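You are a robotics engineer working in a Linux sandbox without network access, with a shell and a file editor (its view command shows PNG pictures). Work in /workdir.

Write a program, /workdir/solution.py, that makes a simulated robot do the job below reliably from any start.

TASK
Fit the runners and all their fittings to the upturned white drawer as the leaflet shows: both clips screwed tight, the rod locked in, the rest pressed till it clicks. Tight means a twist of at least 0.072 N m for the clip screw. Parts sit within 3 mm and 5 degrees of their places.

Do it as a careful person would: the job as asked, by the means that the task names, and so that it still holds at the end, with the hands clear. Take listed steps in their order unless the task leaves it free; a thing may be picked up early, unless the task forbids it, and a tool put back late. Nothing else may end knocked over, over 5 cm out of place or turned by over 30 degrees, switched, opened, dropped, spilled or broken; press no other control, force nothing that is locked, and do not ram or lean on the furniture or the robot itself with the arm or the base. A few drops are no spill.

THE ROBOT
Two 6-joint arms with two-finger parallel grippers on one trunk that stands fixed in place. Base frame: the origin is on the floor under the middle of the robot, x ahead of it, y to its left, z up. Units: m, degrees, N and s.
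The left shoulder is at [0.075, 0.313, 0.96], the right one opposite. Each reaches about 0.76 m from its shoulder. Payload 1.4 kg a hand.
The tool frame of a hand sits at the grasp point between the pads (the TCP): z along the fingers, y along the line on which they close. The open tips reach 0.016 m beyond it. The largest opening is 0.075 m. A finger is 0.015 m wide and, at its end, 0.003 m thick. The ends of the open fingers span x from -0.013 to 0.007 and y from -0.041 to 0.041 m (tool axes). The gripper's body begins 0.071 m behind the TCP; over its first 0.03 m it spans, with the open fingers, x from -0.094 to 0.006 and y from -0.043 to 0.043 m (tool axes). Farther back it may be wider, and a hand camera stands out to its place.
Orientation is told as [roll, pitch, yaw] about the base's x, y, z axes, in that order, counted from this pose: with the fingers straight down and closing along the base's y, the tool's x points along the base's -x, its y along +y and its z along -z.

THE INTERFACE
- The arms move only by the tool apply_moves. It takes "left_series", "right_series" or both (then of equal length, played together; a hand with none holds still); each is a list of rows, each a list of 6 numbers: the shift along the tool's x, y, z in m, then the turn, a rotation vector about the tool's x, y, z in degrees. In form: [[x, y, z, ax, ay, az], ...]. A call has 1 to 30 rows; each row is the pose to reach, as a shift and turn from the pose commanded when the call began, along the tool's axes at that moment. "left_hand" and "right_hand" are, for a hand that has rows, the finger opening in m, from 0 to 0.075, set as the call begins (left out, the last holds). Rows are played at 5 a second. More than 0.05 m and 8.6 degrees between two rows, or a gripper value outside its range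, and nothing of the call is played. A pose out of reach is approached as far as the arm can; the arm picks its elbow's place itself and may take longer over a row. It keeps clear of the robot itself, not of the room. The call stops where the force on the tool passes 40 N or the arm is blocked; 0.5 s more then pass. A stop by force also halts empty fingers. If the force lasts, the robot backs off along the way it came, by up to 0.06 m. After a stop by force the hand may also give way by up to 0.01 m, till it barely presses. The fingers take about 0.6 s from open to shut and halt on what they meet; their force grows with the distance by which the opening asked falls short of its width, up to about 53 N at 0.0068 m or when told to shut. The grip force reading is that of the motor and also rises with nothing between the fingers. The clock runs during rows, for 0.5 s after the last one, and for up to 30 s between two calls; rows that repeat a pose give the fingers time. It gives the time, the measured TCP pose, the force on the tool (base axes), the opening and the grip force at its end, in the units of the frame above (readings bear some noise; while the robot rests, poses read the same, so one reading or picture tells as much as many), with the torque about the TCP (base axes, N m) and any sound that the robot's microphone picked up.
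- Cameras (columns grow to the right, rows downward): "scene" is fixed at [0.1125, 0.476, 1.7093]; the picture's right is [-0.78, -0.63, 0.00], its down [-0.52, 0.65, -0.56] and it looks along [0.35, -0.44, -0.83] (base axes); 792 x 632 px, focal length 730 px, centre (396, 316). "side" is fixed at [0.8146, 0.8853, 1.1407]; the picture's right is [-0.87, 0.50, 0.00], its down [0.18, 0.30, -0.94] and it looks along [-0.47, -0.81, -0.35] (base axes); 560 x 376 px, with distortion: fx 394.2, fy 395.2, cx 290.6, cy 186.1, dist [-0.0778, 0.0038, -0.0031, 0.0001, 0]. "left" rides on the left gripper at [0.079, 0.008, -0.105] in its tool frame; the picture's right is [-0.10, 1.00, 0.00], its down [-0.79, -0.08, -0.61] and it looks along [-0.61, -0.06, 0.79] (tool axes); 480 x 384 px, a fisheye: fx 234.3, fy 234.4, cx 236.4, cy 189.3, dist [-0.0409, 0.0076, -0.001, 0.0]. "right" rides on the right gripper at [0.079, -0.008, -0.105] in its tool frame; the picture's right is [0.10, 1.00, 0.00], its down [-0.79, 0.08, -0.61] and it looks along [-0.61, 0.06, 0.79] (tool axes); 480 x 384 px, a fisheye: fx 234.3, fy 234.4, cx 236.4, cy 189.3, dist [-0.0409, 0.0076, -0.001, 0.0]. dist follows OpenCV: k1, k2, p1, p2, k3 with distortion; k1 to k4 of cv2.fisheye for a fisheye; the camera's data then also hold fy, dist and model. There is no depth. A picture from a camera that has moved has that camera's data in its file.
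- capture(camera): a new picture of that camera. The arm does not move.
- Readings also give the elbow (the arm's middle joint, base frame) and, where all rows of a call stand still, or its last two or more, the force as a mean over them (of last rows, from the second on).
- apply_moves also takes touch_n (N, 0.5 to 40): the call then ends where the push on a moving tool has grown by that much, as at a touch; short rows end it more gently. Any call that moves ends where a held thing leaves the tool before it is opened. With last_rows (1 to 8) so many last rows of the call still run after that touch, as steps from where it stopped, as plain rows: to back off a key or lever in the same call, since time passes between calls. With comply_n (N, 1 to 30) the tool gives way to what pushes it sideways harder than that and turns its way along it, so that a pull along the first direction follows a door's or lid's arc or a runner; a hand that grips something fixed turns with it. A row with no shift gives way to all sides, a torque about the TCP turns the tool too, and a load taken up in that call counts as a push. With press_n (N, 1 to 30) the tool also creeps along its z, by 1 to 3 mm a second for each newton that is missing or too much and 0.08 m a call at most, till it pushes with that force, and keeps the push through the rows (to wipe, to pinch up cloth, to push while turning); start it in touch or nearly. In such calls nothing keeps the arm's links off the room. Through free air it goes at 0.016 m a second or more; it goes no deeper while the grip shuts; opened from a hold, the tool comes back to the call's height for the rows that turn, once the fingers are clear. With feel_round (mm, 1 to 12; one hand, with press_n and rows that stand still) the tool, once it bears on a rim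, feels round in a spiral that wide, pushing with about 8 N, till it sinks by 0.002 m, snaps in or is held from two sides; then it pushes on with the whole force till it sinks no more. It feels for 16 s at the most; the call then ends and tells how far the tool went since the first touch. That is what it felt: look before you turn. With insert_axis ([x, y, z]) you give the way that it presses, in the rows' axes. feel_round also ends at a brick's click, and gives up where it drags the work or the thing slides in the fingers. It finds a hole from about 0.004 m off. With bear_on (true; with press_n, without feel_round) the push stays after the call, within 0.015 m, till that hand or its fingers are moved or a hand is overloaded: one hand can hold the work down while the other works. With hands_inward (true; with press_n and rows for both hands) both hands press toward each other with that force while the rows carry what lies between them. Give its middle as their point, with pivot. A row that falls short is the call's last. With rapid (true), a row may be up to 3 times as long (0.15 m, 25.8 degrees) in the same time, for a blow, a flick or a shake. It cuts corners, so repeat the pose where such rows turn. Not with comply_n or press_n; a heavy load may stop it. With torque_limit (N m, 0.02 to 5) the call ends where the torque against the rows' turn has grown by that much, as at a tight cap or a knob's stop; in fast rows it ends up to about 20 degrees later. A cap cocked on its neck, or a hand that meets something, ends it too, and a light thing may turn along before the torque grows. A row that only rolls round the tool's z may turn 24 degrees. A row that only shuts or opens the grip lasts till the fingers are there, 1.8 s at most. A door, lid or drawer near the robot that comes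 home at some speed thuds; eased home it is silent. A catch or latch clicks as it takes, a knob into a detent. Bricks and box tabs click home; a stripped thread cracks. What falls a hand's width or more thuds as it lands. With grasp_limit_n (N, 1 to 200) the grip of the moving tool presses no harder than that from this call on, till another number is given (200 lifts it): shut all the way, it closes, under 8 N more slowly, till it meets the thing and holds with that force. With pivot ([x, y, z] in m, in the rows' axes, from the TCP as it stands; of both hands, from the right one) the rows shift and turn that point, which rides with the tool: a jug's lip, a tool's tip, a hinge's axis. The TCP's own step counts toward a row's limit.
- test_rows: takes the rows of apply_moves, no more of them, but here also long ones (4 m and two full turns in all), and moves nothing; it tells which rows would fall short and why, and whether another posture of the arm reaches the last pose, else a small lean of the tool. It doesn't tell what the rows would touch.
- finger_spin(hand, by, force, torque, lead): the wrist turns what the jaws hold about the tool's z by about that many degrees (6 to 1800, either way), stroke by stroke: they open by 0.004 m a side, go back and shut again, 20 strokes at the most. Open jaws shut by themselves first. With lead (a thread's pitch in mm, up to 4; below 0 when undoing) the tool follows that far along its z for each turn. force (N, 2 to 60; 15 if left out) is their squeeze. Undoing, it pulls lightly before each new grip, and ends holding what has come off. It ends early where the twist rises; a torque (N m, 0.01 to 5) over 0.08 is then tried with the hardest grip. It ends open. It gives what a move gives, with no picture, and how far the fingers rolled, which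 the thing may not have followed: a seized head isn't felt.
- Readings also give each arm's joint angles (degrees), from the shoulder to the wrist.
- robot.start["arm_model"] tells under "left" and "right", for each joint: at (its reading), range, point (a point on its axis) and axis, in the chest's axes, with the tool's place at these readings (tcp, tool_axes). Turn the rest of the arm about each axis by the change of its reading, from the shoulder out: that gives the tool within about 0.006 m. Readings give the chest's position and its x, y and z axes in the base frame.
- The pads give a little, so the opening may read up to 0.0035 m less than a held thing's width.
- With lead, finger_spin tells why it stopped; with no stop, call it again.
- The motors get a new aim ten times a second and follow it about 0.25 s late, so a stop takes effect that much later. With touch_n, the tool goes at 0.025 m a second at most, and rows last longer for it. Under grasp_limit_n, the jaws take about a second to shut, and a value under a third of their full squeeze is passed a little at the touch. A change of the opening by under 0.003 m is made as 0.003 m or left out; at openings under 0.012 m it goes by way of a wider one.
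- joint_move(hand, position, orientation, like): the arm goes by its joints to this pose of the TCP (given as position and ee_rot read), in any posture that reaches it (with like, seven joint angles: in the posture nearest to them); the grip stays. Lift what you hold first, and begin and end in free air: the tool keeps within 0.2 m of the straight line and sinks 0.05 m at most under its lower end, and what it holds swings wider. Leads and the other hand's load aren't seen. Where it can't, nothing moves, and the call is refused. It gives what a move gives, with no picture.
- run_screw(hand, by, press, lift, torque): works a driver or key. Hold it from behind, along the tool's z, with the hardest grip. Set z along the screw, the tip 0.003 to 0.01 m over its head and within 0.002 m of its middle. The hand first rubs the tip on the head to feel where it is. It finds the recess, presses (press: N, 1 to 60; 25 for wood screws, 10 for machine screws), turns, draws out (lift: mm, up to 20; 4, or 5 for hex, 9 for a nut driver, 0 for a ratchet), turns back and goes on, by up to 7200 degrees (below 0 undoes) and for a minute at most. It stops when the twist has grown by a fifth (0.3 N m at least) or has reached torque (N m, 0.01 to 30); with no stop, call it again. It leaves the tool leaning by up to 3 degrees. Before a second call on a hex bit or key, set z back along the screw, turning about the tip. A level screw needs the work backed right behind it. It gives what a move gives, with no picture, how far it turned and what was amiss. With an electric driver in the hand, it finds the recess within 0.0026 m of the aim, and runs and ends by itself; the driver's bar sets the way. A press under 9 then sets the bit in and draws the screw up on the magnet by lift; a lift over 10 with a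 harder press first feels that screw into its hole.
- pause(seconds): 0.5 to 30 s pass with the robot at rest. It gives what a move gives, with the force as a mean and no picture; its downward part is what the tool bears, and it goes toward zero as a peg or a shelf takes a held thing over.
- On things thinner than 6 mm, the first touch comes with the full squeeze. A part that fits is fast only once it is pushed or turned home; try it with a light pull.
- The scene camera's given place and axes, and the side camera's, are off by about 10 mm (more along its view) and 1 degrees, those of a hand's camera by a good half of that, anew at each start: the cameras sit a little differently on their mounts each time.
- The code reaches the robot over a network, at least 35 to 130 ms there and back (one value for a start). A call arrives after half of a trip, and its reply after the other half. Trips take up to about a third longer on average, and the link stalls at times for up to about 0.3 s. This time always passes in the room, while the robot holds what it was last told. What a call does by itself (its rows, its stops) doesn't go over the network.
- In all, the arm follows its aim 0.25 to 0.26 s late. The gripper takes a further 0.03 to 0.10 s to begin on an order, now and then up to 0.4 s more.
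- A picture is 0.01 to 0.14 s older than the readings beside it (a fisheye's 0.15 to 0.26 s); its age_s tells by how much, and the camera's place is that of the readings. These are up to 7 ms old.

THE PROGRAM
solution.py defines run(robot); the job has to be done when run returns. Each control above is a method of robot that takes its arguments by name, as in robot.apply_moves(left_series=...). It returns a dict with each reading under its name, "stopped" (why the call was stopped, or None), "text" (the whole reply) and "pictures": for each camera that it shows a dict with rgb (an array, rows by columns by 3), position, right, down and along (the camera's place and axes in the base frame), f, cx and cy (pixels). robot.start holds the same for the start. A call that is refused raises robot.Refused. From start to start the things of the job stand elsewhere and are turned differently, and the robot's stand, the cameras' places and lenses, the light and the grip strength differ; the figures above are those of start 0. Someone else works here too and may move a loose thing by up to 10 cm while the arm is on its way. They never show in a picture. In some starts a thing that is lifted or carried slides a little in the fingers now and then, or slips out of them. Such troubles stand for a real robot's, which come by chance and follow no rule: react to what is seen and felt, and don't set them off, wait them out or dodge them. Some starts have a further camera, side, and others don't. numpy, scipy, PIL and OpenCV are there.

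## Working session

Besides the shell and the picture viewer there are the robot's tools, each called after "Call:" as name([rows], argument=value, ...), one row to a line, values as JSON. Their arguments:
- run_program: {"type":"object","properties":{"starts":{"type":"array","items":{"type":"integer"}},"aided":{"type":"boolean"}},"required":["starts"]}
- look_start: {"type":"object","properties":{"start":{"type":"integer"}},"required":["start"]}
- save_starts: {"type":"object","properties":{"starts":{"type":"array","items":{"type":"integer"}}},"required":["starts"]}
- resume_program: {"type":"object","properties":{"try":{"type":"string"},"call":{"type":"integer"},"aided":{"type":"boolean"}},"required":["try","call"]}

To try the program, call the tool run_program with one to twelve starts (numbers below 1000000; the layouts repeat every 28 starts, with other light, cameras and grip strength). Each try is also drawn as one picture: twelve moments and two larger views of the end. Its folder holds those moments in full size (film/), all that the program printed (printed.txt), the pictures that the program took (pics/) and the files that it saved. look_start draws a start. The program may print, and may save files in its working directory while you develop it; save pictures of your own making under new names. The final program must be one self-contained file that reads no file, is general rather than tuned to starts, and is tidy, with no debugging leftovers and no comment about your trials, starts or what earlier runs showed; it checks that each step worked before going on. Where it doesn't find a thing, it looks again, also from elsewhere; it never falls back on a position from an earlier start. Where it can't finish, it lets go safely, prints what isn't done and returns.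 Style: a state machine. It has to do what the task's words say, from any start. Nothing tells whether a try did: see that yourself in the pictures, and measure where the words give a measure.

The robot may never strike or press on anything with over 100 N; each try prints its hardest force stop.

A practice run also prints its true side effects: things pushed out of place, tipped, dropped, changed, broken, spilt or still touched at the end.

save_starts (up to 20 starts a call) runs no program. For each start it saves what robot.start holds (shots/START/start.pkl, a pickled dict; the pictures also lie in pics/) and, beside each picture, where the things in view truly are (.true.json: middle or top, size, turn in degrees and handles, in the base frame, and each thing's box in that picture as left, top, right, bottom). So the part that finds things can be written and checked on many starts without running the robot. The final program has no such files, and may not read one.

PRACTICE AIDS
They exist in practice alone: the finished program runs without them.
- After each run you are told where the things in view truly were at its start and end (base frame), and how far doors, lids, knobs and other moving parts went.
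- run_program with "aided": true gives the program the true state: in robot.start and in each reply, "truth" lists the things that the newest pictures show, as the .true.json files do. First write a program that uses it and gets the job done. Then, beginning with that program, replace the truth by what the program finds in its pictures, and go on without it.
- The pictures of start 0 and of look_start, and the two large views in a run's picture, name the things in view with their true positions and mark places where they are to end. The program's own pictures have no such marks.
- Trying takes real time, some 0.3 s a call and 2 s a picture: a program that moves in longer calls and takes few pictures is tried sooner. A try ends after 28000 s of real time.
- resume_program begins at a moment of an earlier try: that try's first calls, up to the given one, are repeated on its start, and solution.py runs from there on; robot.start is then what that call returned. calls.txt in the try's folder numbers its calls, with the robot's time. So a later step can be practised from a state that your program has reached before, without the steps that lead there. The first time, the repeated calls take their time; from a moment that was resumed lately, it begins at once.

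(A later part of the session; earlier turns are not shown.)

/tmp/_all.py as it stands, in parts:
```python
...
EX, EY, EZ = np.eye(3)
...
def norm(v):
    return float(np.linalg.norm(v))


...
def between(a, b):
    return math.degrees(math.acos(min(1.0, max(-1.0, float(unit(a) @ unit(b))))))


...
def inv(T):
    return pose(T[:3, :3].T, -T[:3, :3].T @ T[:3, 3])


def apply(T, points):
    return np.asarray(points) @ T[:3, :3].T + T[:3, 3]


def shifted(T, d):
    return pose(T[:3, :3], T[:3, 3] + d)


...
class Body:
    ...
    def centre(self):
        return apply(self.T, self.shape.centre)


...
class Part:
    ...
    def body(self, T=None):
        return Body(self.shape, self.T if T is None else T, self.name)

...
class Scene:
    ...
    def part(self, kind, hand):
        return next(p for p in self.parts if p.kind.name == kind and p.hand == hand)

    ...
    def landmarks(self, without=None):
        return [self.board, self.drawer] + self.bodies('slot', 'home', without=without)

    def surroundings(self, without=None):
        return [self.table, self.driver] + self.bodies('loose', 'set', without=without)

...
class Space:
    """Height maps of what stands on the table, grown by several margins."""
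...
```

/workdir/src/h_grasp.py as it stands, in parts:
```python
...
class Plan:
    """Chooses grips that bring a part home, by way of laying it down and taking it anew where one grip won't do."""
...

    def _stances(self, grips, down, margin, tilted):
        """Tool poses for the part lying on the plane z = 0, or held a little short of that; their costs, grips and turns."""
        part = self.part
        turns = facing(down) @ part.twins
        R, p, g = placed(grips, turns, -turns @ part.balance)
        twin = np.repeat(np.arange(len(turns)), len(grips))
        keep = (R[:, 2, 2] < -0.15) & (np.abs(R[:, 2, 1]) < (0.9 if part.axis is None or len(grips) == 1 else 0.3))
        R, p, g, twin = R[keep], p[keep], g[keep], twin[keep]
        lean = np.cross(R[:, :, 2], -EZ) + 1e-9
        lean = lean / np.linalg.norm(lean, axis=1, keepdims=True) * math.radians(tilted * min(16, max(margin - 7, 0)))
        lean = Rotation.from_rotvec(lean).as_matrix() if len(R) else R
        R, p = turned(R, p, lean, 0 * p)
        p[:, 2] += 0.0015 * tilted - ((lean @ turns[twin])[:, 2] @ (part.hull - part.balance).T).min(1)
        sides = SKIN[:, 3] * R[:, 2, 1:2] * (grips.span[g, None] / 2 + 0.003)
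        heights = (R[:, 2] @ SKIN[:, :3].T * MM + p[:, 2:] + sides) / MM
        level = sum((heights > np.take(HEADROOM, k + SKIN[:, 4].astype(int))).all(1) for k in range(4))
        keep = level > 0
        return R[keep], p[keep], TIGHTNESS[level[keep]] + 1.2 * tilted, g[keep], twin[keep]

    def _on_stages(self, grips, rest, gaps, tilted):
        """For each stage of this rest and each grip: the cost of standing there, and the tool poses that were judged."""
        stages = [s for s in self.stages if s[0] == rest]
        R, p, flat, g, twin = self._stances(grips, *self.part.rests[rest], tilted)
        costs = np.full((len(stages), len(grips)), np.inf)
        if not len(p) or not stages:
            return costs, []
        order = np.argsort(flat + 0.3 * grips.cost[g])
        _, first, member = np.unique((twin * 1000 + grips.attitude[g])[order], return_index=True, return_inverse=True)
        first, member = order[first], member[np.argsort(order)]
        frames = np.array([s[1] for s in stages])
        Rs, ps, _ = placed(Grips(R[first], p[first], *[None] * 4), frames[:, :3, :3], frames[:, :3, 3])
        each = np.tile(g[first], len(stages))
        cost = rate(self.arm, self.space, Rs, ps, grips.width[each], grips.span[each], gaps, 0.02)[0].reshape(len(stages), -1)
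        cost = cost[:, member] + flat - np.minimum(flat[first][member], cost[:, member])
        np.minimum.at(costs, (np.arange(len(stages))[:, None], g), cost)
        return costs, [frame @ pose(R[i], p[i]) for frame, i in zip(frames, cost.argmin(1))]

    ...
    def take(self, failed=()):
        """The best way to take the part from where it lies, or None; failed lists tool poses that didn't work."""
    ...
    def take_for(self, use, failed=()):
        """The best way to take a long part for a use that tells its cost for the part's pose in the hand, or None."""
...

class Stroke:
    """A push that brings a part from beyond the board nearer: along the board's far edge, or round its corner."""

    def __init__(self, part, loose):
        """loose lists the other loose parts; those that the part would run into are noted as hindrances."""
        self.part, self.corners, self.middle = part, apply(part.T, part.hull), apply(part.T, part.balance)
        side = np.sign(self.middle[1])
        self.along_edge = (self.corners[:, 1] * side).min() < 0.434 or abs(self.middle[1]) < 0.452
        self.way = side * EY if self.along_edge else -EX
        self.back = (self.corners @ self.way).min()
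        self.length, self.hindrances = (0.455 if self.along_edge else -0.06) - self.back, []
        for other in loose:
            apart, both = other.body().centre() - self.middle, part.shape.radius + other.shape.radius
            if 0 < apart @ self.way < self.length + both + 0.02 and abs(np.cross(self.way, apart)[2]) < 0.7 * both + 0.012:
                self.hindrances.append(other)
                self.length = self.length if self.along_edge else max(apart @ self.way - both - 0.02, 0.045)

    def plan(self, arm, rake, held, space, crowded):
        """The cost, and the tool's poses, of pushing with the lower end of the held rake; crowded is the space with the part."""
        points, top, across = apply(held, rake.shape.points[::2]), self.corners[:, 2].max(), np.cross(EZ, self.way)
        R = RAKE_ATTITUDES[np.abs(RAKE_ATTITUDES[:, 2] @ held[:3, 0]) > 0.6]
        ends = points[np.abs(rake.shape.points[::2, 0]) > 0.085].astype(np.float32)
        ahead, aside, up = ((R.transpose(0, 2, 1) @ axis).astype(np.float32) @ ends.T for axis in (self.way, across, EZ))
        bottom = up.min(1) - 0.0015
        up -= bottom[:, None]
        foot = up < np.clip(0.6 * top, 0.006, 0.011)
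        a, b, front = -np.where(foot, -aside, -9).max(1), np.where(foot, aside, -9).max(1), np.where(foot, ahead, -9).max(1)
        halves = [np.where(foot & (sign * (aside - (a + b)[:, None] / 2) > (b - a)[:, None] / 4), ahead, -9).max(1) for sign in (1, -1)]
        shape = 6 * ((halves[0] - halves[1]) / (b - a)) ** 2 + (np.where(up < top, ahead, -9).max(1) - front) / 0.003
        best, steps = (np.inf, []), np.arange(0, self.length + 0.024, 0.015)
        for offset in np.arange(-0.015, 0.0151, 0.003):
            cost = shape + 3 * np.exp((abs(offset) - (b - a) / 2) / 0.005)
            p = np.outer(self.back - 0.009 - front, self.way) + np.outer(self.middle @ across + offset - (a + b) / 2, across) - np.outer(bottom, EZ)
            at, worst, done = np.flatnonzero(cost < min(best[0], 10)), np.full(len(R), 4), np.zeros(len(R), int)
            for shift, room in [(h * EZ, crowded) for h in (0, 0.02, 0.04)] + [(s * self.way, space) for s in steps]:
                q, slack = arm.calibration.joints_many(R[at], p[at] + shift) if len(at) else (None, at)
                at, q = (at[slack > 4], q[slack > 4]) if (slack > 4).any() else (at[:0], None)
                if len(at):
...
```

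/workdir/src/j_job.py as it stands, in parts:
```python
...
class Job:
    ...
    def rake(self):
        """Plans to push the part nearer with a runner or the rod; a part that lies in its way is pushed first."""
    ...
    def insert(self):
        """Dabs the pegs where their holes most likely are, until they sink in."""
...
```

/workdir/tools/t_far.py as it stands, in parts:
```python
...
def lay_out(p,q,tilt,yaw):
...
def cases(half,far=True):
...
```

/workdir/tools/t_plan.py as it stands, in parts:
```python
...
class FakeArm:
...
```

View /workdir/v/a.png

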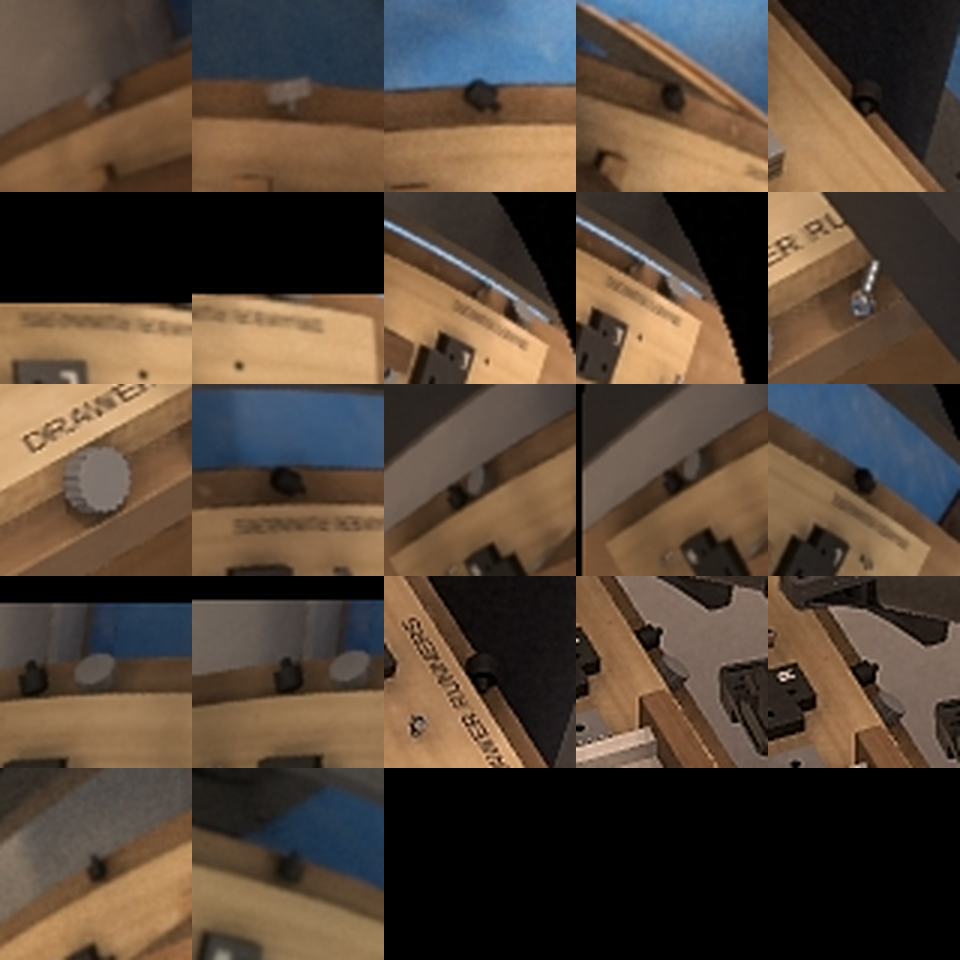

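```bash
cd /workdir && python - <<'E'
p='/workdir/src/h_grasp.py';s=open(p).read()
a=s.index("class Stroke:");b=s.index("    def plan(self, arm, rake")
s=s[:a]+'''class Stroke:
    """A push that frees a part from behind or before the board: along the board's edge, or on round its corner."""

    def __init__(self, part, loose):
        """loose lists the other loose parts; those that the part would run into are noted as hindrances."""
        self.part, self.corners, self.middle = part, apply(part.T, part.hull), apply(part.T, part.balance)
        outward, sideways = np.sign(self.middle[0]) * EX, np.sign(self.middle[1]) * EY
        self.along_edge = (self.corners @ sideways).min() < 0.434 or self.middle @ sideways < 0.45
        self.way, self.across = (sideways, outward) if self.along_edge else (-outward, sideways)
        self.back = (self.corners @ self.way).min()
        self.length, self.hindrances = (0.452 if self.along_edge else -0.07) - self.back, []
        for other in loose:
            apart, both = other.body().centre() - self.middle, part.shape.radius + other.shape.radius
            if 0 < apart @ self.way < self.length + both + 0.02 and abs(apart @ self.across) < 0.7 * both + 0.012:
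                self.hindrances.append(other)
                self.length = self.length if self.along_edge else max(apart @ self.way - both - 0.02, 0.045)

'''+s[b:]
s=s.replace("points, top, across = apply(held, rake.shape.points[::2]), self.corners[:, 2].max(), np.cross(EZ, self.way)","points, top, across = apply(held, rake.shape.points[::2]), self.corners[:, 2].max(), self.across")
s=s.replace('''        halves = [np.where(foot & (sign * (aside - (a + b)[:, None] / 2) > (b - a)[:, None] / 4), ahead, -9).max(1) for sign in (1, -1)]
        shape = 6 * ((halves[0] - halves[1]) / (b - a)) ** 2 + (np.where(up < top, ahead, -9).max(1) - front) / 0.003
''','''        thirds = np.clip((3 * (aside - a[:, None]) / (b - a)[:, None]).astype(int), 0, 2)
        slants = np.diff([np.where(foot & (thirds == k), ahead, -9).max(1) for k in range(3)], axis=0) / ((b - a) / 3)
        shape = (4 * (slants - self.plough) ** 2).sum(0) + (np.where(up < top, ahead, -9).max(1) - front) / 0.003
''')
s=s.replace('''        self.back = (self.corners @ self.way).min()
''','''        self.back, self.plough = (self.corners @ self.way).min(), self.along_edge * (0.15 if outward[0] > 0 else 0.35)
''')
s=s.replace('''        lean = lean / np.linalg.norm(lean, axis=1, keepdims=True) * math.radians(tilted * min(16, max(margin - 7, 0)))
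        lean = Rotation.from_rotvec(lean).as_matrix() if len(R) else R
''','''        axes, tilts = lean / np.linalg.norm(lean, axis=1, keepdims=True), np.radians(np.arange(0, 36, 3))
        up = (np.cos(tilts)[:, None, None] * EZ + np.sin(tilts)[:, None, None] * np.cross(EZ, axes))[:, :, None] @ turns[twin]
        rising = np.diff(-(up[:, :, 0].astype(np.float32) @ (part.hull - part.balance).T.astype(np.float32)).min(2), axis=0) > 0
        safe = np.maximum(3 * rising.cumprod(0).sum(0) - 9, 0) if tilted else 0 * g
        lean = Rotation.from_rotvec(axes * np.radians(tilted * safe)[:, None]).as_matrix() if len(R) else R
''')
s=s.replace("def _stances(self, grips, down, margin, tilted):","def _stances(self, grips, down, tilted):").replace("self._stances(grips, *self.part.rests[rest], tilted)","self._stances(grips, self.part.rests[rest][0], tilted)")
s=s.replace("TIGHTNESS[level[keep]] + 1.2 * tilted, g[keep]","TIGHTNESS[level[keep]] + tilted * (0.5 + safe[keep] / 20), g[keep]")
open(p,'w').write(s)
E
cat > /tmp/t.py <<'E'
import sys;sys.path.insert(0,'/workdir/tools');from t_far import *
for p in scene.parts:
    if p.hand=='left': print(p.name,[(round(between(d,-EZ)),d.round(1),round(m)) for d,m in p.rests])
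for s,arm,p,q,t in cases(1,False):
    if p.kind.name=='runner' or (s,p.kind.name) in((21,'bearing'),(27,'lever'),(9,'lever'),(3,'buffer')):
        sp=lay_out(p,q,t['tilt'],90);t0=time.time();pl=Plan(arm,p,sp);k=pl.take();print(s,p.name,k.strain,k.cost,k.rough,time.time()-t0)
        print({r:round(min(v for v,st in zip(pl.values,pl.stages) if st[0]==r),1) for r in {st[0] for st in pl.stages}})
E
export OMP_NUM_THREADS=1; python /tmp/t.py
```

```text
left clip [(180, array([-0.,  0.,  1.]), 70), (8, array([ 0.1,  0.1, -1. ]), 33), (90, array([-1., -0., -0.]), 12), (90, array([-0., -1., -0.]), 12), (90, array([-0.7, -0.7, -0. ]), 12), (90, array([0., 1., 0.]), 14), (90, array([1., 0., 0.]), 14)]
left screw [(82, array([-1. ,  0. , -0.1]), 42), (0, array([ 0.,  0., -1.]), 8), (180, array([0., 0., 1.]), 27)]
left wheel [(90, array([ 1., -0.,  0.]), 23), (180, array([-0., -0.,  1.]), 64), (41, array([-0.7, -0. , -0.8]), 26), (0, array([ 0.,  0., -1.]), 14)]
left lever [(90, array([ 1., -0., -0.]), 13), (0, array([-0.,  0., -1.]), 11), (90, array([-0., -1.,  0.]), 31), (90, array([-1.,  0.,  0.]), 7), (167, array([-0.2,  0. ,  1. ]), 32), (90, array([-0.,  1., -0.]), 31), (30, array([ 0.5, -0. , -0.9]), 8)]
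left runner [(90, array([ 0., -1.,  0.]), 39), (147, array([ 0. , -0.5,  0.8]), 18), (44, array([ 0. ,  0.7, -0.7]), 5), (23, array([-0. , -0.4, -0.9]), 26), (90, array([-0.,  1., -0.]), 41)]
left damper [(90, array([-0.,  1., -0.]), 35), (90, array([-0., -1.,  0.]), 35), (0, array([-0., -0., -1.]), 11), (180, array([0., 0., 1.]), 37), (90, array([ 1., -0.,  0.]), 11)]
left buffer [(90, array([ 1., -0.,  0.]), 16), (112, array([0.9, 0. , 0.4]), 5), (0, array([-0.,  0., -1.]), 10), (180, array([ 0., -0.,  1.]), 43)]
left bearing [(90, array([ 0., -1.,  0.]), 41), (90, array([ 1., -0., -0.]), 34), (180, array([-0., -0.,  1.]), 41), (36, array([-0. , -0.6, -0.8]), 14), (41, array([-0.7,  0. , -0.7]), 15), (0, array([-0., -0., -1.]), 9)]
rod [(0, array([-0., -0., -1.]), 79)]
left lock [(90, array([-1.,  0., -0.]), 10), (29, array([-0.5,  0. , -0.9]), 3), (0, array([ 0.,  0., -1.]), 25), (180, array([-0., -0.,  1.]), 63), (90, array([-0., -1., -0.]), 12)]
3 right buffer 0.6285591616538575 16.076947376829832 False 2.8269190788269043
{0: np.float64(8.9), 2: np.float64(8.4), 3: np.float64(15.4)}
9 left lever 1.928340100189132 19.65511985722397 False 1.5219440460205078
{0: np.float64(14.9), 1: np.float64(7.7), 2: np.float64(9.4), 4: np.float64(17.6), 5: np.float64(8.5)}
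15 left runner 2.6512881448712635 34.151288144871266 True 1.1201210021972656
{0: np.float64(inf), 1: np.float64(inf), 3: np.float64(7.1), 4: np.float64(inf)}
21 left bearing 0.2775667754750959 15.349608545474341 False 1.9012081623077393
{0: np.float64(19.9), 1: np.float64(14.2), 2: np.float64(21.0), 3: np.float64(14.0), 4: np.float64(13.4), 5: np.float64(14.4)}
27 right lever 0.13815580031884522 14.315545968669145 False 1.1701045036315918
{0: np.float64(11.3), 1: np.float64(7.7), 2: np.float64(9.4), 4: np.float64(19.0), 5: np.float64(14.0)}
```

```bash
cd /workdir && sed -i 's/(0.9 if part.axis is None or len(grips) == 1 else 0.3)/(0.96 if part.axis is None or len(grips) == 1 else 0.3)/' src/h_grasp.py && python - <<'E'
p='/workdir/tools/t_rake.py';s=open(p).read()
s='''"""Plans rake strokes for the hard parts."""
import sys;sys.path.insert(0,'/workdir/tools');from t_far import *
hard={(2,'buffer',1),(13,'damper',1),(10,'wheel',-1),(11,'buffer',-1),(14,'screw',-1),(22,'buffer',-1),(22,'wheel',-1),(27,'buffer',-1),(21,'buffer',1)}
half=int(sys.argv[1]);kind='runner'
for far in (False,True):
  for s,arm0,p,q,t in cases(half,far):
   if (s,p.kind.name,np.sign(q[0])) not in hard or abs(q[0])<170: continue
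   for hand in (p.hand,'left' if p.hand=='right' else 'right')[:1+(q[0]<0)]:
    arm=FakeArm(hand,inv(arm0.calibration.base))
    for o in scene.parts:
        if o.kind.name not in('clip','screw','lever','wheel'): o.state,o.T='slot',o.slot
    lay_out(p,q,t['tilt'],0);rake=scene.part(kind,hand);out=[];t0=time.time()
    for n in range(3):
        crowded=Space(ground,scene.landmarks(rake)+scene.surroundings(rake)[1:]);p.state='lost';sp=Space(ground,scene.landmarks(rake)+scene.surroundings(rake)[1:]);p.state='loose'
        st=Stroke(p,[]);k=Plan(arm,rake,crowded).take_for(lambda held:st.plan(arm,rake,held,sp,crowded)[0])
        if k is None: out.append('NONE');break
        c,poses=st.plan(arm,rake,k.held,sp,crowded);L=norm((poses[-1]-poses[0])[:3,3]);ax=(poses[0]@k.held)[:3,0]
        out.append(f"[{k.strain:.1f}+{c:.1f} {att(k.tool)} x{inv(k.held)[0,3]*1e3:.0f} z{poses[0][:3,2].round(1)} ax{(ax*-np.sign(ax[2])).round(1)} {L*1e3:.0f}/{st.length*1e3:.0f}]")
        p.T=shifted(p.T,st.way*(L-0.009))
        if not st.along_edge: break
    print(s,p.name,q[:2].round(),hand,*out,flush=True)
'''
open(p,'w').write(s)
E
export OMP_NUM_THREADS=1; (timeout 500 python tools/t_rake.py 1 > v/r1.txt 2>&1; python /tmp/t.py | grep -A1 "15 left" >> v/r1.txt) & timeout 500 python tools/t_rake.py 0 > v/r0.txt 2>&1; wait; cat v/r0.txt v/r1.txt
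```

```text
2 right buffer [186. -95.] right [0.5+0.9 lean10c cz0.0 x77 z[ 0.9 -0.2 -0.3] ax[-0.5  0.1 -0.9] 375/365] [-0.1+0.2 lean0f cz0.0 x1 z[ 1.   0.  -0.2] ax[-0.2  0.2 -1. ] 150/128]
10 right wheel [-188. -144.] right [0.1+2.9 lean30c cz0.0 x-28 z[-0.2  0.6 -0.8] ax[-0.  -0.4 -0.9] 300/319] [-0.0+2.1 lean20c cz0.0 x24 z[-0.7 -0.2 -0.6] ax[ 0.3  0.  -0.9] 45/28] [-0.1+0.2 lean10f cz0.0 x2 z[ 1.   0.  -0.2] ax[ 0.  -0.2 -1. ] 135/123]
10 right wheel [-188. -144.] left [0.4+3.1 lean0f cz0.0 x52 z[ 0.2 -1.  -0. ] ax[-0.  0. -1.] 270/319] NONE
14 left screw [-185.  330.] left [0.2+1.1 lean10f cz0.0 x54 z[ 0.1  0.6 -0.8] ax[-0.3 -0.6 -0.8] 150/127] [-0.1+0.2 lean20c cz0.0 x-1 z[ 0.9  0.  -0.3] ax[ 0.   0.2 -1. ] 150/129]
14 left screw [-185.  330.] right [0.1+5.1 lean0f cz0.0 x52 z[ 0.  1. -0.] ax[-0.3 -0.  -0.9] 60/127] NONE
22 left buffer [-187.  322.] left [0.1+2.3 lean30c cz0.0 x23 z[-0.6  0.1 -0.8] ax[ 0.3 -0.1 -0.9] 150/138] [0.3+0.4 lean30c cz0.0 x-54 z[-0.  -0.6 -0.8] ax[-0.   0.3 -0.9] 150/128]
22 left buffer [-187.  322.] right [0.2+2.2 lean10f cz0.0 x54 z[ 0.1  1.  -0.2] ax[-0.  0. -1.] 150/138] [0.2+0.5 lean10f cz0.0 x54 z[-0.2  1.  -0. ] ax[-0.   0.2 -1. ] 150/128]
22 right wheel [-185. -267.] right [-0.0+1.6 lean20c cz0.0 x24 z[-0.8  0.  -0.6] ax[ 0.3  0.  -0.9] 210/196] [-0.1+0.5 lean10f cz0.0 x2 z[ 1.  -0.2 -0.2] ax[ 0.   0.2 -1. ] 150/130]
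22 right wheel [-185. -267.] left [0.2+2.1 lean10f cz0.0 x54 z[ 0.2 -1.  -0. ] ax[-0.1 -0.2 -1. ] 180/196] NONE
22 right buffer [-187. -307.] right [0.1+2.3 lean30c cz0.0 x23 z[-0.6 -0.1 -0.8] ax[ 0.3  0.1 -0.9] 165/153] [-0.1+0.5 lean10f cz0.0 x2 z[ 1.  -0.2 -0.2] ax[ 0.   0.2 -1. ] 150/128]
22 right buffer [-187. -307.] left [0.1+3.9 lean0f cz0.0 x52 z[ 0.2 -1.  -0. ] ax[-0.2 -0.  -1. ] 120/153] NONE
11 left buffer [-190.  201.] left [-0.1+3.2 lean10f cz0.0 x2 z[ 0.3  0.8 -0.5] ax[-0.3 -0.3 -0.9] 270/259] [-0.1+0.2 lean10f cz0.0 x2 z[ 1.   0.  -0.2] ax[ 0.   0.2 -1. ] 150/128]
11 left buffer [-190.  201.] right [-0.1+3.9 lean0f cz0.0 x27 z[ 0.2  1.  -0. ] ax[-0. -0. -1.] 180/259] NONE
27 right buffer [-190. -257.] right [0.1+2.7 lean30c cz0.0 x23 z[-0.8  0.  -0.6] ax[ 0.2  0.2 -1. ] 225/203] [-0.1+0.6 lean0f cz0.0 x27 z[-0.1 -0.9 -0.3] ax[-0.1  0.3 -0.9] 150/128]
27 right buffer [-190. -257.] left [0.2+2.2 lean10f cz0.0 x54 z[ 0.1 -1.  -0.2] ax[-0. -0. -1.] 225/203] [0.5+0.7 lean0f cz0.0 x78 z[-0.  -1.   0.2] ax[-0.1 -0.2 -1. ] 150/128]
13 left damper [189.  73.] left [-0.0+1.0 lean10c cz0.0 x25 z[ 0.5 -0.9 -0. ] ax[ 0.1  0.2 -1. ] 405/390] [-0.1+0.2 lean0f cz0.0 x-25 z[ 1.   0.  -0.2] ax[-0.2  0.2 -1. ] 195/179]
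21 left buffer [186. 193.] left [1.2+0.5 lean20c cz0.0 x50 z[ 1.  0. -0.] ax[-0.3 -0.  -0.9] 285/267] [-0.1+0.2 lean20c cz0.0 x-1 z[ 1.  0. -0.] ax[-0.3 -0.  -0.9] 150/127]
15 left runner 2.6512881448712635 34.151288144871266 True 1.1949563026428223
{0: np.float64(14.4), 1: np.float64(35.0), 3: np.float64(7.1), 4: np.float64(inf)}
```

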